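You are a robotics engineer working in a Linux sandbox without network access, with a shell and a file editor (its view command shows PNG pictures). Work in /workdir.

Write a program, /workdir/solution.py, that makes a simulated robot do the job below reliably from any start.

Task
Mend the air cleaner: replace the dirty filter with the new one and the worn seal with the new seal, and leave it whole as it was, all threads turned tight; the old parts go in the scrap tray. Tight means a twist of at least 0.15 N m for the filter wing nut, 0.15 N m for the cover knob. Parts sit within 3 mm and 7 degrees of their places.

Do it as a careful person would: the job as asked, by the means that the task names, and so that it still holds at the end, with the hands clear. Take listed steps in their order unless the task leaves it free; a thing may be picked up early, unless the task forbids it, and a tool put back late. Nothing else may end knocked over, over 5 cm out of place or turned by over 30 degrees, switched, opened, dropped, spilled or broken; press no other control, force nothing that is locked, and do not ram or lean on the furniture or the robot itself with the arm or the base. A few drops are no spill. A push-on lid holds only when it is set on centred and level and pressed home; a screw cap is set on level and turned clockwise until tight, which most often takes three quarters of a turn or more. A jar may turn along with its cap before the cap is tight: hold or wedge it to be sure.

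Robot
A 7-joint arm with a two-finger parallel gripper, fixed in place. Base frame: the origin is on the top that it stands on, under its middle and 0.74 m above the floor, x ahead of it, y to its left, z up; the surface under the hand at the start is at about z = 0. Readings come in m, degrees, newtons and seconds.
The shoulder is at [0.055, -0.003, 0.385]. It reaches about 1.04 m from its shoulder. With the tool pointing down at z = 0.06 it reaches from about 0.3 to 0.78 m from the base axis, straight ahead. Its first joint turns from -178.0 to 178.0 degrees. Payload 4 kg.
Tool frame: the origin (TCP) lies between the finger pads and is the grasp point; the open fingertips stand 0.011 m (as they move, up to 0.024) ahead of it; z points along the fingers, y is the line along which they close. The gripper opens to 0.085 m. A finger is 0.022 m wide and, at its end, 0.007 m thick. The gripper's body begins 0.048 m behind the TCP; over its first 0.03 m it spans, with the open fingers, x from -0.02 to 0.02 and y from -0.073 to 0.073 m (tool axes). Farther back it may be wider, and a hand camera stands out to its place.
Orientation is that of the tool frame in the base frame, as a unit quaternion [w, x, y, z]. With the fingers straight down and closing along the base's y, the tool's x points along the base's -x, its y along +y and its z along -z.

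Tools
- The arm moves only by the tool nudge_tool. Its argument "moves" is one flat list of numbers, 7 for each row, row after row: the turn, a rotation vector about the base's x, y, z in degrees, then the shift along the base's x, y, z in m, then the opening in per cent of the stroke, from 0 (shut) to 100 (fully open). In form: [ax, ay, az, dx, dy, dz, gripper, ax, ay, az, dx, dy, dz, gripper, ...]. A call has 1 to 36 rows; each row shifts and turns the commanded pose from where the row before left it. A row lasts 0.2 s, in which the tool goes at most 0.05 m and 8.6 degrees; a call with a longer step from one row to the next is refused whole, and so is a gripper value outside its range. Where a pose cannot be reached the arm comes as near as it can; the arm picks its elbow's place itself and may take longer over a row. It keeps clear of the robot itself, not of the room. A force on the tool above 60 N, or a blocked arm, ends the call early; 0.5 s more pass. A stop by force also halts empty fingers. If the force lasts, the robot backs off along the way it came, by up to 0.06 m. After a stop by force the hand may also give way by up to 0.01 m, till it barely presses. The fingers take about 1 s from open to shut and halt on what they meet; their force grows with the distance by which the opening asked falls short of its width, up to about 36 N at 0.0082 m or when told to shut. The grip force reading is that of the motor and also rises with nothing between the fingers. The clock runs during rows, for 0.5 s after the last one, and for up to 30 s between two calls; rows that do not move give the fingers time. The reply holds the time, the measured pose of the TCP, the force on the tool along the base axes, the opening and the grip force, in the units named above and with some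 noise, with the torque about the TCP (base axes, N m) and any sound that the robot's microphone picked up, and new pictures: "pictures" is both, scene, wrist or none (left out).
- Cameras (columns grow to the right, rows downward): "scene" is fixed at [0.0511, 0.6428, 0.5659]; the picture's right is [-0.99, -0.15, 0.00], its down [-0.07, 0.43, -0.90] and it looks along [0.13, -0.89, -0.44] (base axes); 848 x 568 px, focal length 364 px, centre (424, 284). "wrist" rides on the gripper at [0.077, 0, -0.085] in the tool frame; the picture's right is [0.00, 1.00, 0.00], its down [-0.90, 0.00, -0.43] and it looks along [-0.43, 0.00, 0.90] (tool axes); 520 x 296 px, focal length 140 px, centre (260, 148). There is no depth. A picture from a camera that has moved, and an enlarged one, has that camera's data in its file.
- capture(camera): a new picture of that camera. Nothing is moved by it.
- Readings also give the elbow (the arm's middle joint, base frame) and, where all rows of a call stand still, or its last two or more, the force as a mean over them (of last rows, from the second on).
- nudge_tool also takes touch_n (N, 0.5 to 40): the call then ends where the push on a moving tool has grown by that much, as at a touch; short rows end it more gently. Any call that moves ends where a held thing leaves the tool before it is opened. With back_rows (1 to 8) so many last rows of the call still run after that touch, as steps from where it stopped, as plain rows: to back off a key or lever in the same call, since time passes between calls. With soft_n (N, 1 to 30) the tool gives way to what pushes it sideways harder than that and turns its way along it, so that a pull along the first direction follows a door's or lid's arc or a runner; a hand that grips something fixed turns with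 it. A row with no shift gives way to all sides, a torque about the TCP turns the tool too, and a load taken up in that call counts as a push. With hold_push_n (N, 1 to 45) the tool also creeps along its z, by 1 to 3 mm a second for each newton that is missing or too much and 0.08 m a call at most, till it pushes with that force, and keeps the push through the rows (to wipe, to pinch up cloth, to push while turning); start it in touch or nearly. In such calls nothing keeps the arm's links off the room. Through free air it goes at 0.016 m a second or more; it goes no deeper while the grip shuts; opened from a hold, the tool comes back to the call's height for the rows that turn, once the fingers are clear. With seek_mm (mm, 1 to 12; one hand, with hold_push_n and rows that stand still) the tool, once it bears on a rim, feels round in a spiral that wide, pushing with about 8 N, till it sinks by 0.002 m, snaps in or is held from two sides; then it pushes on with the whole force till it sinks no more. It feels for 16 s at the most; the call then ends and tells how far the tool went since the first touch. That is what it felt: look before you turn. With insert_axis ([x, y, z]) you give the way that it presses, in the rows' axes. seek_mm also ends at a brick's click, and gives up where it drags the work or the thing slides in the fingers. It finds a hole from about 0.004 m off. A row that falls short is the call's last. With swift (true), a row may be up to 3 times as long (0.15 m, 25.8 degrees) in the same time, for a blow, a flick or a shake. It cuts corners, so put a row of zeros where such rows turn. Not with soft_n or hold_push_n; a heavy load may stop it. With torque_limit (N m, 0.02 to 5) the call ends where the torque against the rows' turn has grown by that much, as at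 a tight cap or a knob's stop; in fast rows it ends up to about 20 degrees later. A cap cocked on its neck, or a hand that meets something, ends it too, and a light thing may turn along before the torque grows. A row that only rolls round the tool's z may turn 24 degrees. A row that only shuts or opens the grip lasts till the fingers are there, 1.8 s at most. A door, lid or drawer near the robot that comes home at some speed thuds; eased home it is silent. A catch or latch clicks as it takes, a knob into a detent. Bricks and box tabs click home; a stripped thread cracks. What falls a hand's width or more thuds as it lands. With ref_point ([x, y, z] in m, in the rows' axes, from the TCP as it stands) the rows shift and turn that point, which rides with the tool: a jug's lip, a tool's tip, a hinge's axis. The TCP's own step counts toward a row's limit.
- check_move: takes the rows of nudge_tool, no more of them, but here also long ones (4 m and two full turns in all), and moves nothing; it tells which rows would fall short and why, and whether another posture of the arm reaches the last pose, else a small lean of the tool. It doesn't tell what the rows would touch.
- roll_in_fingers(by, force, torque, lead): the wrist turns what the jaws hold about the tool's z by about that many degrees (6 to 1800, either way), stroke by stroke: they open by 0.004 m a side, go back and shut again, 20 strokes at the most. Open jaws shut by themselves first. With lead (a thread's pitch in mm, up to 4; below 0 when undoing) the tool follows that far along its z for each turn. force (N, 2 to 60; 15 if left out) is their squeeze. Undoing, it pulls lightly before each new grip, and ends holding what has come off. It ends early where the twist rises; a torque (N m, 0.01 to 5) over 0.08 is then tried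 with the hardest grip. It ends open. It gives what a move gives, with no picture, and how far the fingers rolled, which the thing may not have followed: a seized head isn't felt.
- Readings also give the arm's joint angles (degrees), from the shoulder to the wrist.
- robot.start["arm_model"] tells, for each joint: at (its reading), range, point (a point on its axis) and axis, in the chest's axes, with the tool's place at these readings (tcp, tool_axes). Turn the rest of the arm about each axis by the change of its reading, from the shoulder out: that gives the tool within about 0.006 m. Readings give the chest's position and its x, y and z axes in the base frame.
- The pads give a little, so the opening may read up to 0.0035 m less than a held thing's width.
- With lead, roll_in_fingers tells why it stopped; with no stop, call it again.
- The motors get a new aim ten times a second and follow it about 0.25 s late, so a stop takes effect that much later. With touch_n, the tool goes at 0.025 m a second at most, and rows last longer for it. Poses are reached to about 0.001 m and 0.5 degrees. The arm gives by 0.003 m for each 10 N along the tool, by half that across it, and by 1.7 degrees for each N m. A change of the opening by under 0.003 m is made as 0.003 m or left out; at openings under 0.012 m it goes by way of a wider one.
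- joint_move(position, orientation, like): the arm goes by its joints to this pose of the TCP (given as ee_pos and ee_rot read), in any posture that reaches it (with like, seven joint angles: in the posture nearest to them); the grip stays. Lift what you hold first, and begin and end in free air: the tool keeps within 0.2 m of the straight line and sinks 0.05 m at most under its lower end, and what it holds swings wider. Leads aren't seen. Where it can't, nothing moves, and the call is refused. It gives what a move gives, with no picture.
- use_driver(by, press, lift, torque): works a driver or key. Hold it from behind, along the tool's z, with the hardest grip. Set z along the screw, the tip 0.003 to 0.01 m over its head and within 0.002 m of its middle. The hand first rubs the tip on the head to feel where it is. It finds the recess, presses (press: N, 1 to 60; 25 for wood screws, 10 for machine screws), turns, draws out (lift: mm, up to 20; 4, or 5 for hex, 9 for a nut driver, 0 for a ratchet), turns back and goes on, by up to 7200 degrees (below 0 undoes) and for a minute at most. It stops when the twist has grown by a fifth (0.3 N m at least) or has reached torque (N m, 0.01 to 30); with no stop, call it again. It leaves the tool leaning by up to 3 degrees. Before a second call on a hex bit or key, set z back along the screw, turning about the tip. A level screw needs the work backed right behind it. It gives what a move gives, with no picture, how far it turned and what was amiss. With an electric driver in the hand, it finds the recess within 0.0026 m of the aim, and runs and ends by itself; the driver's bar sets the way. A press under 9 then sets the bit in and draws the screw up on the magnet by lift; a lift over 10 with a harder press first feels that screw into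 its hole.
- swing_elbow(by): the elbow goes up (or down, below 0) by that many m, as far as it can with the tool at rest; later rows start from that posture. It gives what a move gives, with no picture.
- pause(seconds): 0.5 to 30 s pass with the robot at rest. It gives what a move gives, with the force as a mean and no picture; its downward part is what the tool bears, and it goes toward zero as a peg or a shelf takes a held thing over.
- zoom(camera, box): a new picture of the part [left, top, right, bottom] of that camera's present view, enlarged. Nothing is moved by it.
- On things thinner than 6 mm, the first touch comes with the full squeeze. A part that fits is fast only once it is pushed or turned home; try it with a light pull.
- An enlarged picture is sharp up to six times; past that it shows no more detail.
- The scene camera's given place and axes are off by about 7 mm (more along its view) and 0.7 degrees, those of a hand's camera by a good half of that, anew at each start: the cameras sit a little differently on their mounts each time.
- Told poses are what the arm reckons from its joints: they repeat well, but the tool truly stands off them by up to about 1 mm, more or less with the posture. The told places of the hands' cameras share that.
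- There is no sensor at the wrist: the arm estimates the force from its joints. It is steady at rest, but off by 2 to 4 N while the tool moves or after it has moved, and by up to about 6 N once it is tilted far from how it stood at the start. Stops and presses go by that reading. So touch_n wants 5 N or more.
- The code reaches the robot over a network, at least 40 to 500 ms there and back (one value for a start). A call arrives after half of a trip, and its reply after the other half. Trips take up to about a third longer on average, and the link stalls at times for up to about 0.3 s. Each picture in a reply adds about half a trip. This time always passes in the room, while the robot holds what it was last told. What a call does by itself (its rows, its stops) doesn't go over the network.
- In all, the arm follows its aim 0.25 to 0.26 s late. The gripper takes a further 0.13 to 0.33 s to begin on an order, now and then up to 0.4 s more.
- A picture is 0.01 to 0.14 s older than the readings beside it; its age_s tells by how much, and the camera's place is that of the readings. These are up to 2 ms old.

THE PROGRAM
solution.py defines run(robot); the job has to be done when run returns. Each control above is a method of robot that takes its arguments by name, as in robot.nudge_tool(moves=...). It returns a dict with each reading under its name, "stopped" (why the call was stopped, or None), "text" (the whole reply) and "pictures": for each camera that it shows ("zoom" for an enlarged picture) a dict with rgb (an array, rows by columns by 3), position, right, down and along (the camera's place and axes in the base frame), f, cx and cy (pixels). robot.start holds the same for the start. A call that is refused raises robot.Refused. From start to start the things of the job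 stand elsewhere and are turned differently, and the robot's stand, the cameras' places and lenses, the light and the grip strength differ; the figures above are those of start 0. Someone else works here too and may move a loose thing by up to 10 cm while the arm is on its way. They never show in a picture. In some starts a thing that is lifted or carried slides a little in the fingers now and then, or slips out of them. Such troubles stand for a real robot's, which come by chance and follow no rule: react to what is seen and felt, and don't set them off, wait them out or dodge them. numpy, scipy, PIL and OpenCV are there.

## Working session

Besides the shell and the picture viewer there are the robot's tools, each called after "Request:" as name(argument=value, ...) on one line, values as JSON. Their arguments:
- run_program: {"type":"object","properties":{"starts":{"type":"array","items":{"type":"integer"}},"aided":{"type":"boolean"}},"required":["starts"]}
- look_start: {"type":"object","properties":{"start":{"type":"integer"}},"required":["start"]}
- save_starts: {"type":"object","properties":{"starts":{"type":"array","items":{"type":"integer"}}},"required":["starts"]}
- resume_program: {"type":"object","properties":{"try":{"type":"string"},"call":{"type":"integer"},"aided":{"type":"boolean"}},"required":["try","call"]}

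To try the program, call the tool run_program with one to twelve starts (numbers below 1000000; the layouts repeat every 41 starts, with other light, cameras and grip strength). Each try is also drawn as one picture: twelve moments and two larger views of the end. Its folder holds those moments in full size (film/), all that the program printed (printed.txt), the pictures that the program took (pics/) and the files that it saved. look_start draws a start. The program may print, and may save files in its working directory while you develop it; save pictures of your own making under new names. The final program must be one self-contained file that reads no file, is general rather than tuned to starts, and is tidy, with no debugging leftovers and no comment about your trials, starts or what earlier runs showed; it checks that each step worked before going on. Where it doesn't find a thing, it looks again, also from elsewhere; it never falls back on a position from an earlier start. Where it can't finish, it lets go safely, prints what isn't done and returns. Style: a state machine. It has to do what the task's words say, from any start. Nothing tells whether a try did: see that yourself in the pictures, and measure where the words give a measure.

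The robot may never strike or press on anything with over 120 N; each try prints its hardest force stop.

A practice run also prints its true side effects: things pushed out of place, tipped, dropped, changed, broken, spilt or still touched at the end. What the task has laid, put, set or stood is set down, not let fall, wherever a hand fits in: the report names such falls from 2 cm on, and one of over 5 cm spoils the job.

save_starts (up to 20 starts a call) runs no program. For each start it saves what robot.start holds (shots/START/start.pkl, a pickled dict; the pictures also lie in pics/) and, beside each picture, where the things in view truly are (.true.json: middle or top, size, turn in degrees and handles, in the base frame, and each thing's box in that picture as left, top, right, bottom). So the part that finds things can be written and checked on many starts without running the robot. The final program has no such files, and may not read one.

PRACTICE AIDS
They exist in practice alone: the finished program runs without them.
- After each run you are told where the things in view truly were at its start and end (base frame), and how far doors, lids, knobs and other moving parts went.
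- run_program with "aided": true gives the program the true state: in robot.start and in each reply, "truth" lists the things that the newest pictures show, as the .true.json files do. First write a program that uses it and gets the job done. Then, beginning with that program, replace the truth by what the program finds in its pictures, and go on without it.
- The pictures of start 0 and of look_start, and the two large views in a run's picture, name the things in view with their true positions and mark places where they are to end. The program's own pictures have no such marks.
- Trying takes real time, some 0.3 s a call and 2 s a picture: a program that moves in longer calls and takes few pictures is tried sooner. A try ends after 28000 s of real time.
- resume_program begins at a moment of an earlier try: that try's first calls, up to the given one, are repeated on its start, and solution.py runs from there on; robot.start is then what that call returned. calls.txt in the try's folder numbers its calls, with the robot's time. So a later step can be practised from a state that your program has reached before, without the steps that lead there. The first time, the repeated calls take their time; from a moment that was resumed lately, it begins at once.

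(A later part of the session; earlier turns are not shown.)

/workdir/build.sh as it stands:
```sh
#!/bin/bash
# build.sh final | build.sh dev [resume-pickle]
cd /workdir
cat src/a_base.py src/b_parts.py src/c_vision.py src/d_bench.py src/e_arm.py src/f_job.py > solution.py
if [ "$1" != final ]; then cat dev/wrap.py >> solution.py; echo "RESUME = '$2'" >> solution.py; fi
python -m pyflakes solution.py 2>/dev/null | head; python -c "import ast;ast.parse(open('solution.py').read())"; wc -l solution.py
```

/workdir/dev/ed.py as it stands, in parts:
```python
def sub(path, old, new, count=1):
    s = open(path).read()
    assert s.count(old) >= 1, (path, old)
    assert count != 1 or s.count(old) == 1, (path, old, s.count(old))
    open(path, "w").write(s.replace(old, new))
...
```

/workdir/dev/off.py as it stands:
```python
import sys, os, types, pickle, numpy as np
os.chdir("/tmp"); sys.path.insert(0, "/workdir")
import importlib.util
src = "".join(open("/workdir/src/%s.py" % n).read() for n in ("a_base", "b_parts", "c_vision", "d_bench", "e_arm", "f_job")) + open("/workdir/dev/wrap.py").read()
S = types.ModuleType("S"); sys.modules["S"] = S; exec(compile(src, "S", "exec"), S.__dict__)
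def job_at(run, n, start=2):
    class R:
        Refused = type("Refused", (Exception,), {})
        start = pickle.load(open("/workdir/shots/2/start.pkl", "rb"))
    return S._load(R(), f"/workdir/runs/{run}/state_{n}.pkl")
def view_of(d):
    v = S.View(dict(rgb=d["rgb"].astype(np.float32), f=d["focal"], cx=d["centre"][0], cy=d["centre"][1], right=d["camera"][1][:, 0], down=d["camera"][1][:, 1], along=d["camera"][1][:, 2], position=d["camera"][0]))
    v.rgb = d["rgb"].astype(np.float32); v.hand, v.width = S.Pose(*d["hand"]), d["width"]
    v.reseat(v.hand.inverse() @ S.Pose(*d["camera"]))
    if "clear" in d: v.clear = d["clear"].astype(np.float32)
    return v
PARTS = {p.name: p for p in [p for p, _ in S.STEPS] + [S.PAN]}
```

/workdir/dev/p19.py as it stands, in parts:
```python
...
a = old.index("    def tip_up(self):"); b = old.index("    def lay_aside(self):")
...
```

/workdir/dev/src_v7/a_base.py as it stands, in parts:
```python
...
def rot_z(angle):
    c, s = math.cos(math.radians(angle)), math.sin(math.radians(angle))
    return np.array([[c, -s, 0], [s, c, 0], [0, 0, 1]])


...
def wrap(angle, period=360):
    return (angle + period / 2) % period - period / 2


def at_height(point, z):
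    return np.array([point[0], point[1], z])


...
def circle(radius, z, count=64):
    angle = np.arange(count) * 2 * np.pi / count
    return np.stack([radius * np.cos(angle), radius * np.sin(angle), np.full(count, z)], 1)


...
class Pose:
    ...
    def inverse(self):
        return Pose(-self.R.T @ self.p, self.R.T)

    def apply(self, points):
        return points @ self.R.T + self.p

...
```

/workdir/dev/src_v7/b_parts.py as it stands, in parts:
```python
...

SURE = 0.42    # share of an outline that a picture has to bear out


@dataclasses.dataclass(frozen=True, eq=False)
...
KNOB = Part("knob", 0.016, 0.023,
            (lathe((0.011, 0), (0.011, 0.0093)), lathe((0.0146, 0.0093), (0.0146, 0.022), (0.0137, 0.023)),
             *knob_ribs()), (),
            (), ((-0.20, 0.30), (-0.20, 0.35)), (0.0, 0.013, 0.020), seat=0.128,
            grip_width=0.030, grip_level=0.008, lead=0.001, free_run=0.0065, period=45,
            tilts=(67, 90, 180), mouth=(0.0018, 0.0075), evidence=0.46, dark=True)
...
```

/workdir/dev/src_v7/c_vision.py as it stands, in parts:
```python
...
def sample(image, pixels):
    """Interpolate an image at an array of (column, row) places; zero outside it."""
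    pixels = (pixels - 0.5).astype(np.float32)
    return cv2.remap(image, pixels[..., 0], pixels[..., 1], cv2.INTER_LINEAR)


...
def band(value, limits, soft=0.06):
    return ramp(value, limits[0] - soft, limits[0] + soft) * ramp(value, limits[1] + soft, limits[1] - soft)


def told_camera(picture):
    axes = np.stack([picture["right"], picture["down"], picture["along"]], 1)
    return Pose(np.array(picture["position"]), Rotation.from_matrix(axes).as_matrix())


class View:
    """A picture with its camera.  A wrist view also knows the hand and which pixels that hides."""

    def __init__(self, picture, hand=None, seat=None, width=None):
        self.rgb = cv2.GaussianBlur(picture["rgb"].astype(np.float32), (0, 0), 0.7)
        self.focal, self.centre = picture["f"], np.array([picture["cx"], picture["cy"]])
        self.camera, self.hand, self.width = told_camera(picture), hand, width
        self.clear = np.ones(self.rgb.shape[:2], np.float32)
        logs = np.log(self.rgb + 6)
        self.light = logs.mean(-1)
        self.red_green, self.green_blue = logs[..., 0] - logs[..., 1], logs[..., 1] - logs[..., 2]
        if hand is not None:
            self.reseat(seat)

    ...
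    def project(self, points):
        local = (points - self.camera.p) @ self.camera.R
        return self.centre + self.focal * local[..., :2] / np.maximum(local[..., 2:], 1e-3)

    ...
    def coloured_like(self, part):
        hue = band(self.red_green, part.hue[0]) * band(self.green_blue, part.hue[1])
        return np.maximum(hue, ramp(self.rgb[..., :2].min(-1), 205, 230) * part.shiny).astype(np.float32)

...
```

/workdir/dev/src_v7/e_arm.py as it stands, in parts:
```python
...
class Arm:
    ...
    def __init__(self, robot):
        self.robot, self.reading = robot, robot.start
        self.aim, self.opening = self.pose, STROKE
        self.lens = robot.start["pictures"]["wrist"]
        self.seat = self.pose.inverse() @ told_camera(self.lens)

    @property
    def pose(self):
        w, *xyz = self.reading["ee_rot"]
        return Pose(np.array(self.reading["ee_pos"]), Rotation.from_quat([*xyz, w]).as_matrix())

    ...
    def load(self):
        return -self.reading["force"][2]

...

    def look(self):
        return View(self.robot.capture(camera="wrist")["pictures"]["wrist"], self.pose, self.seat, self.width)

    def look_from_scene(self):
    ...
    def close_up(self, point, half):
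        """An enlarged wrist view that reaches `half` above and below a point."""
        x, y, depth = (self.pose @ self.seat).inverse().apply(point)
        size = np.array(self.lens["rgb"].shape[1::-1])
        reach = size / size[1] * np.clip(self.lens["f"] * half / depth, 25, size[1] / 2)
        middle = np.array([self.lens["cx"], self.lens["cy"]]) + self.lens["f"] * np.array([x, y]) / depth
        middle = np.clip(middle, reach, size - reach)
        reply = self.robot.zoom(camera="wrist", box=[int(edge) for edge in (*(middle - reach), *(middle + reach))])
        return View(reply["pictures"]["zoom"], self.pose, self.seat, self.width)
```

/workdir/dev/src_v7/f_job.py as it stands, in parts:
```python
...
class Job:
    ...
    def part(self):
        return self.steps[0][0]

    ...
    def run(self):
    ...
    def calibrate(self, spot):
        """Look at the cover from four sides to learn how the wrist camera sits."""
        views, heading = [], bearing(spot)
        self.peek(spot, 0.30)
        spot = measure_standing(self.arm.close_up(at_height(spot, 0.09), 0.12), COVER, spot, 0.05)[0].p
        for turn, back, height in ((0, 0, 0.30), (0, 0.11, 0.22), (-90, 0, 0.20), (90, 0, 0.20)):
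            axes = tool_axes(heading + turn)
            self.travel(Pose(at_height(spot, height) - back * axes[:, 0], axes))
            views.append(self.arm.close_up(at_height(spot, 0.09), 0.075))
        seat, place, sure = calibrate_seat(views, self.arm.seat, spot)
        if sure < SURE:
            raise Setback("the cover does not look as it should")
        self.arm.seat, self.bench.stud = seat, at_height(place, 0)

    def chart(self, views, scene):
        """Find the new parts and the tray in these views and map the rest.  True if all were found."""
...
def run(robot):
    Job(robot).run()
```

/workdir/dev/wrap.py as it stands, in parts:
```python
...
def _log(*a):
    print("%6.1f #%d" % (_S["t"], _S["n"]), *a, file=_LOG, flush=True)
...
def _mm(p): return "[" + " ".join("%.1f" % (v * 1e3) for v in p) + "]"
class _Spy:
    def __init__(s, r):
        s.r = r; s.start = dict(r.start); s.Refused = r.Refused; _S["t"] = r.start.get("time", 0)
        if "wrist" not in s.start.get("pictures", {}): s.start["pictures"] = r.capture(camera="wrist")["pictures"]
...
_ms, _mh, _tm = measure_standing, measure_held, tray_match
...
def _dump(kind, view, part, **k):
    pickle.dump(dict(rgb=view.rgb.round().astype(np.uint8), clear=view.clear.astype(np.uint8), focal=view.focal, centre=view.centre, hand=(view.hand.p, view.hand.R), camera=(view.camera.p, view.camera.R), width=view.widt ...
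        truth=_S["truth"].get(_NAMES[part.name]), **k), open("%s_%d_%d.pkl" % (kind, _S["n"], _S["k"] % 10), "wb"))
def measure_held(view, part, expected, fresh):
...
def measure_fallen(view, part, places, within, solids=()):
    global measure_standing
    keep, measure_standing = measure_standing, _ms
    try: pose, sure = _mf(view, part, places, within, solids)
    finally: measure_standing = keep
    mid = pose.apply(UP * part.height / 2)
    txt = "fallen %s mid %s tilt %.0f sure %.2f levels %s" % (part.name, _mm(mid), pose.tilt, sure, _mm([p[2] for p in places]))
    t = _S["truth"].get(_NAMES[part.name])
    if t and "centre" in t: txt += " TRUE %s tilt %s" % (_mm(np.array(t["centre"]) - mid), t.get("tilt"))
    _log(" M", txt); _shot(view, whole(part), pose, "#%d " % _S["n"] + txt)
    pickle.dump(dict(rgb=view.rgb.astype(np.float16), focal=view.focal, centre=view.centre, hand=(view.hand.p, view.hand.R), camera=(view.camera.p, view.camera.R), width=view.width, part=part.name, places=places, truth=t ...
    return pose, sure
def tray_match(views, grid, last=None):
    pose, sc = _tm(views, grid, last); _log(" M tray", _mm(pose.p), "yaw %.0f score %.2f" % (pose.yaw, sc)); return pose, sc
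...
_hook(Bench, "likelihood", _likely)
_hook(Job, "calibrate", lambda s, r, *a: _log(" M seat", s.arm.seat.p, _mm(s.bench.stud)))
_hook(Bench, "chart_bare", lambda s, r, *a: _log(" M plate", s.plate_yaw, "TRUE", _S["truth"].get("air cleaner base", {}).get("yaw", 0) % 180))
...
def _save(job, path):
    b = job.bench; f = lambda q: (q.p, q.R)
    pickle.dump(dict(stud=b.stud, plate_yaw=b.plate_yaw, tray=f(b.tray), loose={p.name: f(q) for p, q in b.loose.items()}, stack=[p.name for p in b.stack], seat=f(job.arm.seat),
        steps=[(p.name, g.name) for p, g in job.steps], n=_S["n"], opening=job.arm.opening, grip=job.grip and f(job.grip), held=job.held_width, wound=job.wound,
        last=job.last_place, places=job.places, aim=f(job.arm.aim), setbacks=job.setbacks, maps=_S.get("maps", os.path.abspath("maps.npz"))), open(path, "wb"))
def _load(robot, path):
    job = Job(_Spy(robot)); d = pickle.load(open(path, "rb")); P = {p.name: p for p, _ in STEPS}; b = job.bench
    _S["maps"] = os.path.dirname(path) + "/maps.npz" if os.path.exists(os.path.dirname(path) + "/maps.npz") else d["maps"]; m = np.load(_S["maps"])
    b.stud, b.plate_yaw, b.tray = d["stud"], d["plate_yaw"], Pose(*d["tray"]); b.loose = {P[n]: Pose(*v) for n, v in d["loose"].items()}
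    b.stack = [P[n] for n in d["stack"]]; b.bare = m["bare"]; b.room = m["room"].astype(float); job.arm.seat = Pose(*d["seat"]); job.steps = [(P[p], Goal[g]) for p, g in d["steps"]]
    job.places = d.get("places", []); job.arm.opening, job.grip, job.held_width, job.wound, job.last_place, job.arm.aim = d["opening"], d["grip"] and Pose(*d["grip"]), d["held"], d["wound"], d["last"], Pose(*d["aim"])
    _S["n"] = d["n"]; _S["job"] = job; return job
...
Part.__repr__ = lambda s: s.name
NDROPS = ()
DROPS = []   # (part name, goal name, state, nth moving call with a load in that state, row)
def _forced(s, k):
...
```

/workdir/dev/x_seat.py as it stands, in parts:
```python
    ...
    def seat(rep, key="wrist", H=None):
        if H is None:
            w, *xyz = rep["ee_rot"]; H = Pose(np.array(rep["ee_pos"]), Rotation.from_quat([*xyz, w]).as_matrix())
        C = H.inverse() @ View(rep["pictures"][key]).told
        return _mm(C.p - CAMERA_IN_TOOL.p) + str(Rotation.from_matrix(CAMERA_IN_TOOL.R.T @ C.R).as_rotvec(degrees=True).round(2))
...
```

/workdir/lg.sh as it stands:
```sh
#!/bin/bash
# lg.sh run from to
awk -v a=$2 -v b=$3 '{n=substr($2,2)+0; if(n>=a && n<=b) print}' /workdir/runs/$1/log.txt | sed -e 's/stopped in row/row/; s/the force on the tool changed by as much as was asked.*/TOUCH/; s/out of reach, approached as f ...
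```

```bash
cd /workdir; nproc; ls runs | wc -l; ls runs/*/stand_*.pkl | wc -l; ls runs/*/stand_*.pkl | cut -d/ -f2 | uniq | tr '\n' ' '; echo; ./lg.sh 063_start249 296 325 | cut -c1-220
```

```text
2
166
2892
042_start12 042_start13 042_start16 042_start18 042_start19 042_start21 042_start22 042_start36 042_start6 042_start8 045_start1 045_start23 045_start24 045_start27 045_start29 045_start33 045_start34 045_start35 045_start37 045_start39 045_start4 045_start40 046_start82 046_start83 046_start84 046_start85 046_start86 046_start87 046_start89 046_start90 046_start91 046_start92 046_start93 048_start200 048_start201 048_start202 048_start203 048_start204 048_start217 048_start218 048_start219 048_start220 048_start221 048_start222 048_start223 054_start224 054_start226 054_start228 054_start230 054_start232 054_start234 055_start224 056_start234 059_start232 061_start305 062_start305 063_start246 063_start247 063_start248 063_start249 063_start250 063_start251 063_start253 063_start254 063_start255 063_start256 
 565.9 #296 M dirty filter [33.7 301.9 4.0] d[-0.0 -0.0] yaw -3 sure 0.83 TRUE [0.3 0.1 -0.0] tilt 0
 565.9 #297 P [80.8 266.6 250.0] rel 104 lean 0 cost 0.36
 568.5 #298 n 4 [34.1 302.2 180.9] yaw 80.0 lean 0.2 F [0.8, -1.0, 0.2] T 0.09 w 72.0 ff 0 j -17 15 27 -31 
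 572.5 #299 n 17 [81.4 266.5 250.2] yaw -170.1 lean -0.1 F [0.4, 0.5, 1.0] T 0.08 w 72.0 ff 0 j -63 25 44 75 
 574.3 #300 . swing 0 {'by': 0.3} [81.1 266.3 249.9] yaw -170.2 lean -0.1 F [0.5, -1.1, 0.8] T -0.11 w 72.0 ff 0 j -34 10 40 92 oor 
 574.3 #301 M tray [14.0 258.0 0.0] yaw 45 score 0.93
 574.3 #301 STATE choose dirty filter cpu 19
 574.3 #301 STATE choose worn seal cpu 19
 574.3 #301 STATE look_ahead worn seal cpu 19
 574.3 #302 P [78.7 269.0 250.0] rel 104 lean 0 cost 0.36
 576.1 #303 n 3 [79.5 268.9 249.9] yaw -170.2 lean -0.1 F [1.5, -1.3, 0.4] T 0.0 w 72.0 ff 0 j -34 10 40 92 
 577.2 #304 n 3 [78.8 269.0 250.1] yaw -169.7 lean -0.1 F [-0.2, -1.6, 0.5] T 0.06 w 72.0 ff 0 j -34 10 40 92 
 577.2 #305 M tray [16.0 256.0 0.0] yaw 45 score 0.93
 577.2 #305 STATE lift_off worn seal cpu 19
 578.9 #306 n 1 [78.8 269.0 250.2] yaw -169.7 lean -0.1 F [-0.2, -1.7, 0.5] T 0.06 w 66.0 ff 0 j -34 10 40 92 
 578.9 #307 P [122.0 385.2 182.5] rel -0 lean 0 cost 0.00
 583.0 #308 n 17 [121.5 385.1 188.6] yaw 80.9 lean 0.2 F [0.0, -2.4, 1.1] T 0.03 w 66.0 ff 0 j -1 0 35 0 
 584.2 #309 n 3 [121.7 385.1 182.8] yaw 81.1 lean 0.2 F [0.7, -1.1, 1.4] T 0.2 w 66.0 ff 0 j -1 1 34 0 
 584.2 #310 M base [132.9 450.5 0.0] d[-0.1 0.6] yaw -1 sure 0.92 TRUE [0.1 -0.5 0.5] tilt 0
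 584.2 #310 M worn seal [132.5 450.7 30.0] d[-0.4 0.2] yaw -3 sure 0.00 TRUE [0.5 -0.7 0.0] tilt 0
 584.2 #310 M worn seal [132.8 450.7 45.0] d[-0.1 0.2] yaw 3 sure 0.00 TRUE [0.2 -0.7 -15.0] tilt 0
 584.2 #310 M fallen worn seal mid [132.5 450.7 35.0] tilt 0 sure 0.00 levels [30.0 45.0] TRUE [0.5 -0.7 0.0] tilt 0
 584.2 #310 SETBACK lift_off Setback the worn seal is not to be seen on the cleaner
 584.2 #311 truth [0.133, 0.45, 0.035] 0 [0.03, 0.04] stud [0.1329 0.4505 0. ]
 584.2 #311 STATE recover worn seal cpu 20
 586.1 #312 n 1 [121.7 385.1 182.9] yaw 81.1 lean 0.2 F [0.6, -1.0, 1.3] T 0.21 w 76.0 ff 0 j -1 1 34 0 
 586.1 #312 STATE choose worn seal cpu 20
 586.1 #312 STATE find worn seal cpu 20
 586.1 #313 P [121.9 385.7 179.4] rel -0 lean 0 cost 0.00
 587.4 #314 n 3 [121.7 385.6 180.0] yaw 81.1 lean 0.2 F [0.9, -0.7, 1.9] T 0.07 w 76.0 ff 0 j -1 1 34 0 
 587.4 #315 M worn seal [132.5 450.9 30.0] d[-0.5 0.4] yaw 2 sure 0.00 TRUE [0.5 -0.9 0.0] tilt 0
 587.4 #315 M worn seal [133.0 450.5 45.0] d[0.0 0.0] yaw 0 sure 0.00 TRUE [0.0 -0.5 -15.0] tilt 0
 587.4 #315 M fallen worn seal mid [132.5 450.9 35.0] tilt 0 sure 0.00 levels [30.0 45.0] TRUE [0.5 -0.9 0.0] tilt 0
 587.4 #316 P [121.9 385.7 179.4] rel -0 lean 0 cost 0.00
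 587.4 #317 M fallen worn seal mid [132.5 450.9 35.0] tilt 0 sure 0.00 levels [30.0 50.0 100.0] TRUE [0.5 -0.9 0.0] tilt 0
 587.4 #318 P [121.9 385.7 320.0] rel -0 lean 0 cost 0.00
 594.5 #319 n 17 [121.6 385.5 319.8] yaw 81.0 lean 0.0 F [0.4, -1.1, -0.5] T -0.11 w 76.0 ff 0 j -5 1 59 -1 
 594.5 #320 M spot worn seal [75.6 206.2] 0.25 [133.1 450.6] 0.13 [81.3 603.0] 0.08 TRUE [0.133, 0.45, 0.035]
 594.5 #321 P [238.8 351.4 179.4] rel -0 lean 0 cost 0.00
 597.0 #322 n 7 [238.3 351.6 197.2] yaw 63.2 lean 0.1 F [1.1, -0.8, 2.2] T -0.15 w 76.0 ff 0 j 0 0 37 0 
 598.1 #323 n 3 [238.3 351.1 179.8] yaw 63.2 lean 0.1 F [0.8, -1.3, 1.7] T 0.06 w 76.0 ff 0 j 0 0 34 0 
 598.1 #324 M fallen worn seal mid [277.0 401.5 5.0] tilt 0 sure 0.00 levels [0.0 17.0] TRUE [-144.0 48.5 30.0] tilt 0
 600.5 #325 n 5 [238.8 351.3 297.6] yaw 63.2 lean 0.1 F [0.7, -0.6, 0.5] T -0.04 w 76.0 ff 0 j 0 0 55 0 
```

```bash
cd /workdir; cat > dev/t_hue.py <<'E'
from off import *
import glob, re, collections
def rows(run):
    out=[]
    log=open(run+"/log.txt").read().splitlines()
    ms=collections.defaultdict(list)
    for l in log:
        m=re.match(r"\s*[\d.]+ #(\d+)  ?M (knob|cover|wing nut|dirty filter|worn seal|new seal|new filter|base) \[(\S+) (\S+) (\S+)\] d\[\S+ \S+\] yaw (\S+) sure (\S+)",l)
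        if m: ms[(int(m[1]),m[2])].append((np.array([float(m[k]) for k in (3,4,5)])/1e3,float(m[6]),float(m[7])))
    for f in glob.glob(run+"/stand_*.pkl"):
        d=pickle.load(open(f,"rb")); n=int(f.split("_")[-2]); part=PARTS[d["part"]]
        c=[x for x in ms[(n,part.name)] if abs(x[0][2]-d["near"][2])<1e-3]
        if not c: continue
        p,yaw,sure=c[0]
        t=d["truth"]
        if t and "centre" in t and sure<.5:
            ok=np.linalg.norm(np.array(t["centre"])-p-S.UP*(part.height if part is not S.PAN else .137)/2)<.003 and not t.get("tilt")
        else: ok=sure>.6
        if not ok: continue
        v=view_of(d); pose=S.Pose(p,S.rot_z(yaw))
        i,o,z=part.patch
        px=v.project(pose.apply(S.circle((i+o)/2,z)))[None]; seen=S.sample(v.clear,px)[0]>.9
        if seen.sum()<8: continue
        rg,gb=S.sample(v.red_green,px)[0][seen],S.sample(v.green_blue,px)[0][seen]
        share=S.sample(v.coloured_like(part),px)[0][seen].mean()
        out.append((run.split("/")[-1],n,part.name,round(float(p[2]),3),np.median(rg),np.median(gb),float(np.median(S.sample(v.light,px)[0][seen])),share,sure))
    return out
if __name__=="__main__":
    from multiprocessing import Pool
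    runs=sorted({os.path.dirname(f) for f in glob.glob("/workdir/runs/*/stand_*.pkl")})
    with Pool(2) as p: res=sum(p.map(rows,runs),[])
    pickle.dump(res,open("/workdir/dev/hues.pkl","wb"))
    for name in PARTS:
        r=[x for x in res if x[2]==name]; a=np.array([x[4:8] for x in r])
        print(name,len(r),PARTS[name].hue)
        for k,t in enumerate(("rg","gb","light","share")): print("   ",t,np.percentile(a[:,k],[0,1,5,25,50,75,95,99,100]).round(2))
E
cd dev; time python t_hue.py
```

```text
knob 220 ((-0.2, 0.3), (-0.2, 0.35))
    rg [-0.03 -0.03 -0.02  0.03  0.06  0.08  0.12  0.19  0.21]
    gb [-0.05 -0.05 -0.01  0.02  0.04  0.08  0.12  0.13  0.14]
    light [3.46 3.51 3.76 3.93 4.18 4.33 4.45 4.53 4.66]
    share [1. 1. 1. 1. 1. 1. 1. 1. 1.]
cover 599 ((0.45, 2.5), (-0.3, 0.55))
    rg [0.01 0.63 0.66 0.71 0.74 0.8  0.91 1.   1.06]
    gb [0.04 0.06 0.1  0.13 0.15 0.18 0.23 0.25 0.26]
    light [3.8  4.28 4.43 4.63 4.72 4.81 4.92 5.02 5.05]
    share [0.   0.92 0.98 1.   1.   1.   1.   1.   1.  ]
wing nut 248 ((-0.05, 0.55), (0.2, 3.0))
    rg [0.   0.   0.05 0.15 0.2  0.25 0.35 0.41 0.47]
    gb [0.07 0.1  0.55 0.75 0.86 0.94 1.02 1.08 1.12]
    light [4.25 4.31 4.42 4.69 4.95 5.12 5.31 5.53 5.54]
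    share [0.88 0.93 0.96 1.   1.   1.   1.   1.   1.  ]
dirty filter 111 ((0.1, 0.55), (0.15, 0.7))
    rg [0.21 0.22 0.24 0.27 0.29 0.31 0.35 0.44 0.47]
    gb [0.19 0.19 0.23 0.26 0.29 0.32 0.36 0.37 0.4 ]
    light [4.35 4.36 4.47 4.6  4.68 4.78 4.88 4.92 4.99]
    share [0.8  0.85 1.   1.   1.   1.   1.   1.   1.  ]
worn seal 94 ((0.1, 0.55), (0.15, 0.7))
    rg [0.11 0.11 0.11 0.17 0.19 0.22 0.27 0.33 0.33]
    gb [0.13 0.13 0.14 0.2  0.24 0.27 0.31 0.36 0.37]
    light [4.22 4.26 4.29 4.5  4.7  4.78 4.88 4.94 5.  ]
    share [0.22 0.22 0.26 0.89 1.   1.   1.   1.   1.  ]
new seal 122 ((-2.5, -0.25), (0.08, 1.2))
    rg [-1.11 -1.01 -0.95 -0.63 -0.6  -0.58 -0.54 -0.45 -0.44]
    gb [0.4  0.4  0.42 0.45 0.48 0.53 0.56 0.61 0.64]
    light [4.09 4.11 4.23 4.47 4.57 4.67 4.77 4.83 4.94]
    share [1. 1. 1. 1. 1. 1. 1. 1. 1.]
new filter 131 ((0.4, 1.5), (0.3, 2.5))
    rg [0.5  0.53 0.59 0.64 0.69 0.74 0.83 0.88 0.88]
    gb [0.55 0.57 0.6  0.65 0.68 0.73 0.89 0.93 0.93]
    light [4.4  4.41 4.53 4.7  4.78 4.88 4.95 5.   5.03]
    share [0.96 1.   1.   1.   1.   1.   1.   1.   1.  ]
base 667 ((-0.2, 0.35), (-0.2, 0.4))
    rg [-0.01  0.01  0.02  0.07  0.09  0.12  0.24  0.52  0.67]
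    gb [-0.02  0.02  0.04  0.07  0.1   0.14  0.19  0.4   0.63]
    light [3.87 3.99 4.16 4.31 4.4  4.49 4.62 4.71 4.83]
    share [0.37 0.46 0.66 0.92 1.   1.   1.   1.   1.  ]
real	0m18.416s
user	0m27.226s
sys	0m4.200s
```

```bash
cd /workdir/dev; cat > t_hue2.py <<'E'
import pickle, numpy as np
res=pickle.load(open("hues.pkl","rb"))
runs=sorted({x[0] for x in res})
for r in runs:
    o=[r]
    for name in ("worn seal","dirty filter","base","knob"):
        for sel in ((lambda z:z>.02),(lambda z:z<.02)) if name=="worn seal" else ((lambda z:True),):
            a=np.array([x[4:7] for x in res if x[0]==r and x[2]==name and sel(x[3])])
            o.append(name[:4]+" "+(" ".join("%5.2f"%v for v in np.median(a,0)) if len(a) else " "*17))
    if any(x[0]==r and x[2]=="worn seal" for x in res): print(*o,sep=" | ")
E
python t_hue2.py
```

```text
042_start12 | worn  0.18  0.30  4.83 | worn                   | dirt  0.29  0.36  4.80 | base  0.10  0.16  4.51 | knob  0.07  0.12  4.32
042_start13 | worn  0.20  0.24  4.76 | worn  0.25  0.30  4.49 | dirt  0.32  0.31  4.74 | base  0.12  0.11  4.55 | knob  0.09  0.06  4.20
042_start16 | worn  0.21  0.22  4.70 | worn  0.23  0.26  4.35 | dirt  0.33  0.30  4.64 | base  0.13  0.08  4.33 | knob  0.08  0.03  4.09
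042_start18 | worn  0.19  0.19  4.71 | worn  0.21  0.21  4.54 | dirt  0.31  0.25  4.66 | base  0.11  0.05  4.41 | knob  0.07  0.01  4.11
042_start19 | worn  0.18  0.27  4.75 | worn  0.26  0.34  4.29 | dirt  0.29  0.33  4.72 | base  0.10  0.16  4.37 | knob  0.07  0.10  4.03
042_start21 | worn  0.32  0.29  4.77 | worn                   | dirt  0.45  0.36  4.59 | base  0.22  0.15  4.35 | knob  0.20  0.11  4.09
042_start22 | worn  0.19  0.27  4.63 | worn  0.24  0.32  4.40 | dirt  0.32  0.34  4.62 | base  0.13  0.14  4.20 | knob  0.09  0.09  4.07
042_start36 | worn  0.19  0.19  4.72 | worn  0.21  0.23  4.63 | dirt  0.28  0.24  4.75 | base  0.10  0.05  4.28 | knob  0.05  0.00  4.28
042_start6 | worn  0.18  0.24  4.87 | worn  0.23  0.29  4.54 | dirt  0.30  0.31  4.83 | base  0.09  0.10  4.53 | knob  0.06  0.07  4.27
042_start8 | worn                   | worn  0.21  0.23  4.48 | dirt  0.30  0.27  4.71 | base  0.08  0.08  4.47 | knob  0.07  0.05  4.20
045_start1 | worn  0.19  0.27  4.85 | worn                   | dirt  0.30  0.33  4.73 | base  0.10  0.13  4.53 | knob  0.07  0.08  4.28
045_start23 | worn  0.18  0.22  4.73 | worn  0.23  0.26  4.38 | dirt  0.32  0.30  4.61 | base  0.09  0.08  4.40 | knob  0.06  0.04  4.25
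045_start24 | worn                   | worn  0.15  0.23  4.26 | dirt  0.24  0.28  4.62 | base  0.02  0.07  4.32 | knob  0.00  0.03  3.94
045_start33 | worn  0.17  0.30  4.68 | worn  0.23  0.36  4.41 | dirt  0.30  0.36  4.60 | base  0.08  0.16  4.43 | knob  0.05  0.11  4.09
045_start35 | worn  0.23  0.28  4.71 | worn  0.26  0.31  4.36 | dirt  0.35  0.35  4.59 | base  0.13  0.14  4.37 | knob  0.11  0.10  4.33
045_start37 | worn  0.17  0.23  4.90 | worn  0.22  0.28  4.62 | dirt  0.28  0.29  4.86 | base  0.10  0.11  4.54 | knob  0.07  0.06  4.11
045_start40 | worn  0.12  0.20  4.60 | worn                   | dirt  0.25  0.27  4.56 | base  0.01  0.05  4.24 | knob -0.02  0.01  4.07
046_start82 | worn  0.17  0.24  4.75 | worn  0.19  0.27  4.60 | dirt  0.29  0.32  4.65 | base  0.09  0.12  4.32 | knob  0.05  0.07  3.73
046_start83 | worn  0.18  0.22  4.90 | worn  0.22  0.27  4.65 | dirt  0.31  0.30  4.74 | base  0.10  0.10  4.48 | knob  0.07  0.05  4.38
046_start86 | worn  0.18  0.26  4.60 | worn  0.24  0.30  4.33 | dirt  0.31  0.33  4.67 | base  0.09  0.13  4.28 | knob  0.07  0.09  3.98
046_start87 | worn                   | worn  0.21  0.28  4.59 | dirt  0.31  0.33  4.58 | base  0.11  0.13  4.27 | knob  0.08  0.09  4.18
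046_start89 | worn  0.17  0.20  4.90 | worn  0.20  0.24  4.58 | dirt  0.30  0.28  4.74 | base  0.09  0.07  4.45 | knob  0.06  0.04  3.94
046_start90 | worn  0.18  0.24  4.71 | worn                   | dirt  0.30  0.31  4.68 | base  0.09  0.11  4.46 | knob  0.07  0.08  4.39
046_start92 | worn  0.15  0.17  4.72 | worn  0.23  0.24  4.27 | dirt  0.26  0.23  4.66 | base  0.06  0.03  4.29 | knob  0.03 -0.01  4.11
046_start93 | worn  0.14  0.19  4.75 | worn  0.15  0.20  4.87 | dirt  0.27  0.26  4.71 | base  0.06  0.07  4.43 | knob  0.01  0.02  4.14
048_start200 | worn                   | worn  0.22  0.23  4.33 | dirt  0.30  0.25  4.55 | base  0.10  0.05  4.16 | knob  0.05  0.01  4.01
048_start201 | worn  0.16  0.19  4.66 | worn  0.21  0.24  4.36 | dirt  0.29  0.26  4.63 | base  0.06  0.04  4.32 | knob  0.05  0.00  3.90
048_start202 | worn  0.20  0.27  4.87 | worn                   | dirt  0.32  0.33  4.79 | base  0.13  0.14  4.52 | knob  0.08  0.10  4.14
048_start204 | worn                   | worn  0.19  0.26  4.43 | dirt  0.27  0.28  4.67 | base  0.03  0.08  4.27 | knob  0.00  0.04  4.07
048_start217 | worn                   | worn  0.17  0.21  4.44 | dirt  0.24  0.23  4.68 | base  0.05  0.04  4.37 | knob -0.01 -0.02  4.09
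048_start218 | worn                   | worn  0.20  0.27  4.69 | dirt  0.29  0.31  4.73 | base  0.09  0.11  4.34 | knob  0.05  0.07  4.11
048_start219 | worn  0.19  0.23  4.84 | worn  0.23  0.27  4.43 | dirt  0.32  0.31  4.77 | base  0.14  0.13  4.46 | knob  0.11  0.09  4.33
048_start220 | worn                   | worn  0.22  0.26  4.54 | dirt  0.31  0.30  4.63 | base  0.10  0.10  4.43 | knob  0.05  0.05  4.14
048_start221 | worn  0.17  0.20  4.70 | worn                   | dirt  0.29  0.27  4.66 | base  0.09  0.06  4.34 | knob  0.04  0.02  4.18
048_start222 | worn  0.16  0.20  4.81 | worn                   | dirt  0.28  0.27  4.76 | base  0.08  0.07  4.48 | knob  0.04  0.03  4.20
054_start224 | worn  0.18  0.19  4.85 | worn  0.25  0.25  4.27 | dirt  0.29  0.25  4.77 | base  0.11  0.07  4.63 | knob  0.06  0.01  4.14
054_start226 | worn  0.18  0.29  4.65 | worn  0.20  0.30  4.64 | dirt  0.30  0.34  4.57 | base  0.10  0.15  4.38 | knob  0.06  0.10  4.07
054_start228 | worn  0.29  0.33  4.52 | worn  0.33  0.37  4.36 | dirt  0.41  0.39  4.52 | base  0.21  0.18  4.21 | knob  0.16  0.13  3.81
054_start230 | worn  0.18  0.25  4.74 | worn  0.20  0.26  4.67 | dirt  0.31  0.31  4.67 | base  0.11  0.11  4.43 | knob  0.08  0.07  4.36
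054_start232 | worn                   | worn  0.19  0.26  4.84 | dirt  0.29  0.31  4.81 | base  0.10  0.11  4.55 | knob  0.08  0.07  4.17
054_start234 | worn  0.14  0.18  4.52 | worn  0.17  0.22  4.42 | dirt  0.27  0.26  4.49 | base  0.04  0.05  4.27 | knob  0.02  0.02  4.18
061_start305 | worn                   | worn  0.12  0.18  4.71 | dirt  0.22  0.24  4.75 | base  0.01  0.04  4.51 | knob -0.03 -0.01  4.17
063_start246 | worn  0.16  0.20  4.71 | worn  0.18  0.21  4.64 | dirt  0.28  0.27  4.66 | base  0.07  0.06  4.33 | knob  0.04  0.02  3.84
063_start247 | worn  0.14  0.22  5.00 | worn                   | dirt  0.27  0.29  4.89 | base  0.07  0.10  4.69 | knob  0.03  0.04  4.48
063_start248 | worn  0.21  0.20  4.77 | worn  0.26  0.26  4.36 | dirt  0.33  0.26  4.67 | base  0.13  0.07  4.32 | knob  0.09  0.03  4.06
063_start249 | worn  0.11  0.14  4.78 | worn                   | dirt  0.25  0.21  4.65 | base  0.04  0.01  4.36 | knob -0.02 -0.04  4.15
063_start250 | worn  0.19  0.22  4.81 | worn  0.22  0.27  4.61 | dirt  0.32  0.30  4.71 | base  0.10  0.08  4.40 | knob  0.07  0.04  4.24
063_start251 | worn  0.15  0.20  4.80 | worn  0.17  0.21  4.71 | dirt  0.27  0.27  4.75 | base  0.08  0.07  4.48 | knob  0.04  0.02  4.38
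063_start253 | worn  0.17  0.23  4.41 | worn  0.21  0.27  4.22 | dirt  0.30  0.31  4.37 | base  0.09  0.09  3.98 | knob  0.06  0.05  3.60
063_start254 | worn  0.12  0.21  4.73 | worn  0.15  0.25  4.43 | dirt  0.25  0.28  4.63 | base  0.02  0.06  4.36 | knob -0.00  0.03  4.24
063_start256 | worn  0.11  0.13  4.77 | worn                   | dirt  0.24  0.20  4.72 | base  0.03  0.00  4.47 | knob -0.02 -0.05  4.27
```

```bash
cd /workdir/dev; cat ed.py; cat > p20.py <<'E'
from ed import *
sub(P, '''SURE = 0.42    # share of an outline that a picture has to bear out
''', '''SURE = 0.42            # share of an outline that a picture has to bear out
GREY = (0.06, 0.05)    # the hue of a grey thing in the light for which the parts' hues are given
''')
sub(V, '''    def __init__(self, picture, hand=None, seat=None, width=None):''',
       '''    def __init__(self, picture, hand=None, seat=None, width=None, cast=(0.0, 0.0)):''')
sub(V, '''        self.camera, self.hand, self.width = told_camera(picture), hand, width
''', '''        self.camera, self.hand, self.width, self.cast = told_camera(picture), hand, width, cast
''')
sub(V, '''        hue = band(self.red_green, part.hue[0]) * band(self.green_blue, part.hue[1])
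''', '''        hue = band(self.red_green - self.cast[0], part.hue[0]) * band(self.green_blue - self.cast[1], part.hue[1])
''')
sub(V, '''def tray_match(''', '''def colour_cast(views, stud):
    """How far the light and the camera shift all hues, told by the grey knob on top of the cleaner."""
    ring = stud + circle(KNOB.radius / 2, KNOB.seat + KNOB.height)[None]
    hues = [np.median(sample(np.dstack([view.red_green, view.green_blue]), view.project(ring))[0], 0) for view in views]
    return np.clip(np.median(hues, 0) - GREY, -0.2, 0.2).tolist()


def tray_match(''')
sub(R, '''        self.seat = self.pose.inverse() @ told_camera(self.lens)
''', '''        self.seat, self.cast = self.pose.inverse() @ told_camera(self.lens), (0.0, 0.0)
''')
sub(R, '''    def look(self):
        return View(self.robot.capture(camera="wrist")["pictures"]["wrist"], self.pose, self.seat, self.width)
''', '''    def view(self, picture):
        return View(picture, self.pose, self.seat, self.width, self.cast)

    def look(self):
        return self.view(self.robot.capture(camera="wrist")["pictures"]["wrist"])
''')
sub(R, '''        return View(reply["pictures"]["zoom"], self.pose, self.seat, self.width)''', '''        return self.view(reply["pictures"]["zoom"])''')
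sub(J, '''to learn how the wrist camera sits."""''', '''to learn how the wrist camera sits and how it shows colours."""''')
sub(J, '''        self.arm.seat, self.bench.stud = seat, at_height(place, 0)
''', '''        self.arm.seat, self.bench.stud = seat, at_height(place, 0)
        self.arm.cast = colour_cast(views, self.bench.stud)
''')
W = "/workdir/dev/wrap.py"
sub(W, '''_log(" M seat", s.arm.seat.p, _mm(s.bench.stud))''', '''_log(" M seat", s.arm.seat.p, _mm(s.bench.stud), "cast", np.round(s.arm.cast, 3))''')
sub(W, '''seat=f(job.arm.seat),''', '''seat=f(job.arm.seat), cast=job.arm.cast,''')
sub(W, '''    job.places = d.get("places", []);''', '''    job.arm.cast = CAST or d.get("cast", (0., 0.)); job.places = d.get("places", []);''')
sub(W, '''NDROPS = ()
''', '''NDROPS = (); CAST = ()
''')
sub(W, '''width=view.width, part=part.name,
''', '''width=view.width, cast=view.cast, part=part.name,
''')
sub(W, '''width=view.width, part=part.name, places=places''', '''width=view.width, cast=view.cast, part=part.name, places=places''')
sub("/workdir/dev/off.py", '''    if "clear" in d:''', '''    v.cast = d.get("cast", (0., 0.))
    if "clear" in d:''')
E
python p20.py; cd ..; ./build.sh dev; awk 'length>120' src/*.py
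cat > dev/t_c.py <<'E'
from off import *
import glob
for run,cast in (("063_start249",(-.08,-.09)),("063_start256",(-.08,-.10))):
    for f in sorted(glob.glob("/workdir/runs/%s/stand_*.pkl"%run)):
        d=pickle.load(open(f,"rb"))
        if d["part"]!="worn seal": continue
        v=view_of(d); o=[]
        for c in ((0,0),cast):
            v.cast=c; o.append(S._ms(v,PARTS[d["part"]],d["near"],d["within"])[1])
        print(f[14:],d["near"][2],np.round(o,2))
E
cd dev; python t_c.py
```

```text
def sub(path, old, new, count=1):
    s = open(path).read()
    assert s.count(old) >= 1, (path, old)
    assert count != 1 or s.count(old) == 1, (path, old, s.count(old))
    open(path, "w").write(s.replace(old, new))
A, P, V, B, R, J = ("/workdir/src/%s.py" % n for n in ("a_base", "b_parts", "c_vision", "d_bench", "e_arm", "f_job"))
2201 solution.py
063_start249/stand_310_1.pkl 0.03 [0.   0.49]
063_start249/stand_310_2.pkl 0.045 [0. 0.]
063_start249/stand_315_4.pkl 0.03 [0.   0.58]
063_start249/stand_315_5.pkl 0.045 [0. 0.]
063_start249/stand_387_5.pkl 0.03 [0.   0.56]
063_start249/stand_387_6.pkl 0.045 [0. 0.]
063_start249/stand_456_6.pkl 0.03 [0.   0.51]
063_start249/stand_456_7.pkl 0.045 [0. 0.]
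063_start256/stand_316_8.pkl 0.03 [0.  0.6]
063_start256/stand_316_9.pkl 0.045 [0. 0.]
063_start256/stand_321_1.pkl 0.03 [0.   0.56]
063_start256/stand_321_2.pkl 0.045 [0. 0.]
063_start256/stand_410_4.pkl 0.03 [0.   0.51]
063_start256/stand_410_5.pkl 0.045 [0. 0.]
063_start256/stand_489_7.pkl 0.03 [0.   0.57]
063_start256/stand_489_8.pkl 0.045 [0. 0.]
```

```bash
cd /workdir; cat lg.sh ov.sh; grep -n "STATE\|SETBACK\|truth\| M " runs/063_start255/log.txt | cut -c1-200 | sed -n 1,400p | grep -v "M twist" | tail -70
```

```text
#!/bin/bash
# lg.sh run from to
awk -v a=$2 -v b=$3 '{n=substr($2,2)+0; if(n>=a && n<=b) print}' /workdir/runs/$1/log.txt | sed -e 's/stopped in row/row/; s/the force on the tool changed by as much as was asked.*/TOUCH/; s/out of reach, approached as fa/oor/; s/  */ /g; s/touch_n/tn/' | sed -e 's/ \. nudge/ n/; s/j3567/j/; s/torque_limit/tl/; s/the torque grew.*/TORQUE/' | cut -c1-170
#!/bin/bash
# ov.sh run from to : states, measurements and setbacks only
./lg.sh $1 $2 $3 | grep -E "STATE|SETBACK| M |truth|REFUSED" | grep -v "STATE choose\|STATE recover\|M base" | sed -e 's/ cpu [0-9]*//; s/^ *[0-9.]* #/#/; s/STATE //; s/the held thing left the tool.*/LEFT/' | cut -c1-${4:-125}
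250: 427.5 #212  M spot knob [464.0 169.2] 0.93 [219.0 154.2] 0.45 [394.0 301.7] 0.42 TRUE [0.465, 0.169, 0.021]
253: 432.2 #215  M fallen knob mid [464.2 169.0 14.8] tilt 67 sure 0.66 levels [0.0 8.0] TRUE [0.8 -0.0 6.2] tilt 67
259: 445.3 #221  M fallen knob mid [465.5 166.9 14.8] tilt 67 sure 0.51 levels [0.0 8.0] TRUE [-0.5 2.1 6.2] tilt 67
260: 445.3 #221 STATE choose knob cpu 77
261: 445.3 #221 STATE rescue knob cpu 77
267: 458.0 #226 SETBACK rescue Setback there is no room to take the knob
268: 458.0 #227    truth [0.465, 0.169, 0.021] 67 [0.0, 0.043] stud [0.4578 0.2379 0.    ]
269: 458.0 #227 STATE recover knob cpu 81
271: 460.8 #228 STATE choose knob cpu 81
272: 460.8 #228 STATE find knob cpu 81
276: 466.5 #232  M spot knob [464.0 169.4] 0.93 [394.0 301.9] 0.45 [294.0 176.9] 0.39 TRUE [0.465, 0.169, 0.021]
280: 472.5 #236  M fallen knob mid [464.3 169.3 14.8] tilt 67 sure 0.57 levels [0.0 8.0] TRUE [0.7 -0.3 6.2] tilt 67
284: 482.4 #240  M fallen knob mid [463.5 170.1 22.8] tilt 67 sure 0.57 levels [0.0 8.0] TRUE [1.5 -1.1 -1.8] tilt 67
287: 490.8 #243  M fallen knob mid [464.4 169.8 14.8] tilt 67 sure 0.61 levels [0.0 8.0] TRUE [0.6 -0.8 6.2] tilt 67
288: 490.8 #243 STATE choose knob cpu 93
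289: 490.8 #243 STATE rescue knob cpu 93
295: 503.3 #248 SETBACK rescue Setback there is no room to take the knob
296: 503.3 #249    truth [0.465, 0.169, 0.021] 67 [0.0, 0.043] stud [0.4578 0.2379 0.    ]
297: 503.3 #249 STATE recover knob cpu 97
299: 506.0 #250 STATE choose knob cpu 97
300: 506.0 #250 STATE find knob cpu 97
304: 510.1 #254  M spot knob [464.2 170.1] 0.93 [216.7 155.1] 0.47 [394.2 300.1] 0.46 TRUE [0.465, 0.169, 0.021]
307: 514.8 #257  M fallen knob mid [464.0 169.1 14.8] tilt 67 sure 0.69 levels [0.0 8.0] TRUE [1.0 -0.1 6.2] tilt 67
311: 525.7 #261  M fallen knob mid [466.1 168.1 14.8] tilt 67 sure 0.54 levels [0.0 8.0] TRUE [-1.1 0.9 6.2] tilt 67
312: 525.7 #261 STATE choose knob cpu 105
313: 525.7 #261 STATE rescue knob cpu 105
319: 538.4 #266 SETBACK rescue Setback there is no room to take the knob
320: 538.4 #267    truth [0.465, 0.169, 0.021] 67 [0.0, 0.043] stud [0.4578 0.2379 0.    ]
321: 538.4 #267 STATE recover knob cpu 109
323: 540.9 #268 STATE choose knob cpu 109
324: 540.9 #268 STATE find knob cpu 109
329: 548.0 #273  M spot knob [463.9 169.5] 0.92 [393.9 299.5] 0.43 [246.4 152.0] 0.41 TRUE [0.465, 0.169, 0.021]
333: 554.0 #277  M fallen knob mid [464.5 169.6 14.8] tilt 67 sure 0.70 levels [0.0 8.0] TRUE [0.5 -0.6 6.2] tilt 67
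337: 564.2 #281  M fallen knob mid [465.9 167.3 14.8] tilt 67 sure 0.60 levels [0.0 8.0] TRUE [-0.9 1.7 6.2] tilt 67
338: 564.2 #281 STATE choose knob cpu 118
339: 564.2 #281 STATE rescue knob cpu 118
345: 577.5 #286 SETBACK rescue Setback there is no room to take the knob
346: 577.5 #287    truth [0.465, 0.169, 0.021] 67 [0.0, 0.043] stud [0.4578 0.2379 0.    ]
347: 577.5 #287 STATE recover knob cpu 122
349: 580.3 #288 STATE choose knob cpu 122
350: 580.3 #288 STATE find knob cpu 122
355: 587.4 #293  M spot knob [464.3 169.9] 0.93 [394.3 299.9] 0.46 [219.3 152.4] 0.42 TRUE [0.465, 0.169, 0.021]
358: 592.0 #296  M fallen knob mid [464.5 169.5 14.8] tilt 67 sure 0.70 levels [0.0 8.0] TRUE [0.5 -0.5 6.2] tilt 67
363: 604.7 #301  M fallen knob mid [463.5 169.6 22.8] tilt 67 sure 0.56 levels [0.0 8.0] TRUE [1.5 -0.6 -1.8] tilt 67
367: 614.7 #305  M fallen knob mid [465.0 169.3 14.8] tilt 67 sure 0.59 levels [0.0 8.0] TRUE [0.0 -0.3 6.2] tilt 67
368: 614.7 #305 STATE choose knob cpu 136
369: 614.7 #305 STATE rescue knob cpu 136
375: 628.1 #310 SETBACK rescue Setback there is no room to take the knob
376: 628.1 #311    truth [0.465, 0.169, 0.021] 67 [0.0, 0.043] stud [0.4578 0.2379 0.    ]
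377: 628.1 #311 STATE recover knob cpu 140
379: 630.7 #312 STATE choose knob cpu 140
380: 630.7 #312 STATE find knob cpu 140
384: 634.9 #316  M spot knob [466.8 169.7] 0.92 [296.8 209.7] 0.40 [391.8 299.7] 0.40 TRUE [0.465, 0.169, 0.021]
387: 639.5 #319  M fallen knob mid [464.1 169.0 14.8] tilt 67 sure 0.60 levels [0.0 8.0] TRUE [0.9 -0.0 6.2] tilt 67
390: 648.7 #322  M fallen knob mid [465.1 167.2 14.8] tilt 67 sure 0.60 levels [0.0 8.0] TRUE [-0.1 1.8 6.2] tilt 67
391: 648.7 #322 STATE choose knob cpu 149
392: 648.7 #322 STATE rescue knob cpu 149
398: 661.6 #327 SETBACK rescue Setback there is no room to take the knob
399: 661.6 #328    truth [0.465, 0.169, 0.021] 67 [0.0, 0.043] stud [0.4578 0.2379 0.    ]
400: 661.6 #328 STATE recover knob cpu 153
402: 664.6 #329 STATE choose knob cpu 153
403: 664.6 #329 STATE find knob cpu 153
407: 670.4 #333  M spot knob [464.0 169.5] 0.91 [214.0 154.5] 0.44 [394.0 299.5] 0.44 TRUE [0.465, 0.169, 0.021]
410: 675.1 #336  M fallen knob mid [464.3 169.2 14.8] tilt 67 sure 0.74 levels [0.0 8.0] TRUE [0.7 -0.2 6.2] tilt 67
415: 687.3 #341  M fallen knob mid [465.8 167.8 14.8] tilt 67 sure 0.55 levels [0.0 8.0] TRUE [-0.8 1.2 6.2] tilt 67
416: 687.3 #341 STATE choose knob cpu 162
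417: 687.3 #341 STATE rescue knob cpu 162
423: 700.8 #346 SETBACK rescue Setback there is no room to take the knob
424: 700.8 #347    truth [0.465, 0.169, 0.021] 67 [0.0, 0.043] stud [0.4578 0.2379 0.    ]
425: 700.8 #347 STATE withdraw knob cpu 167
```

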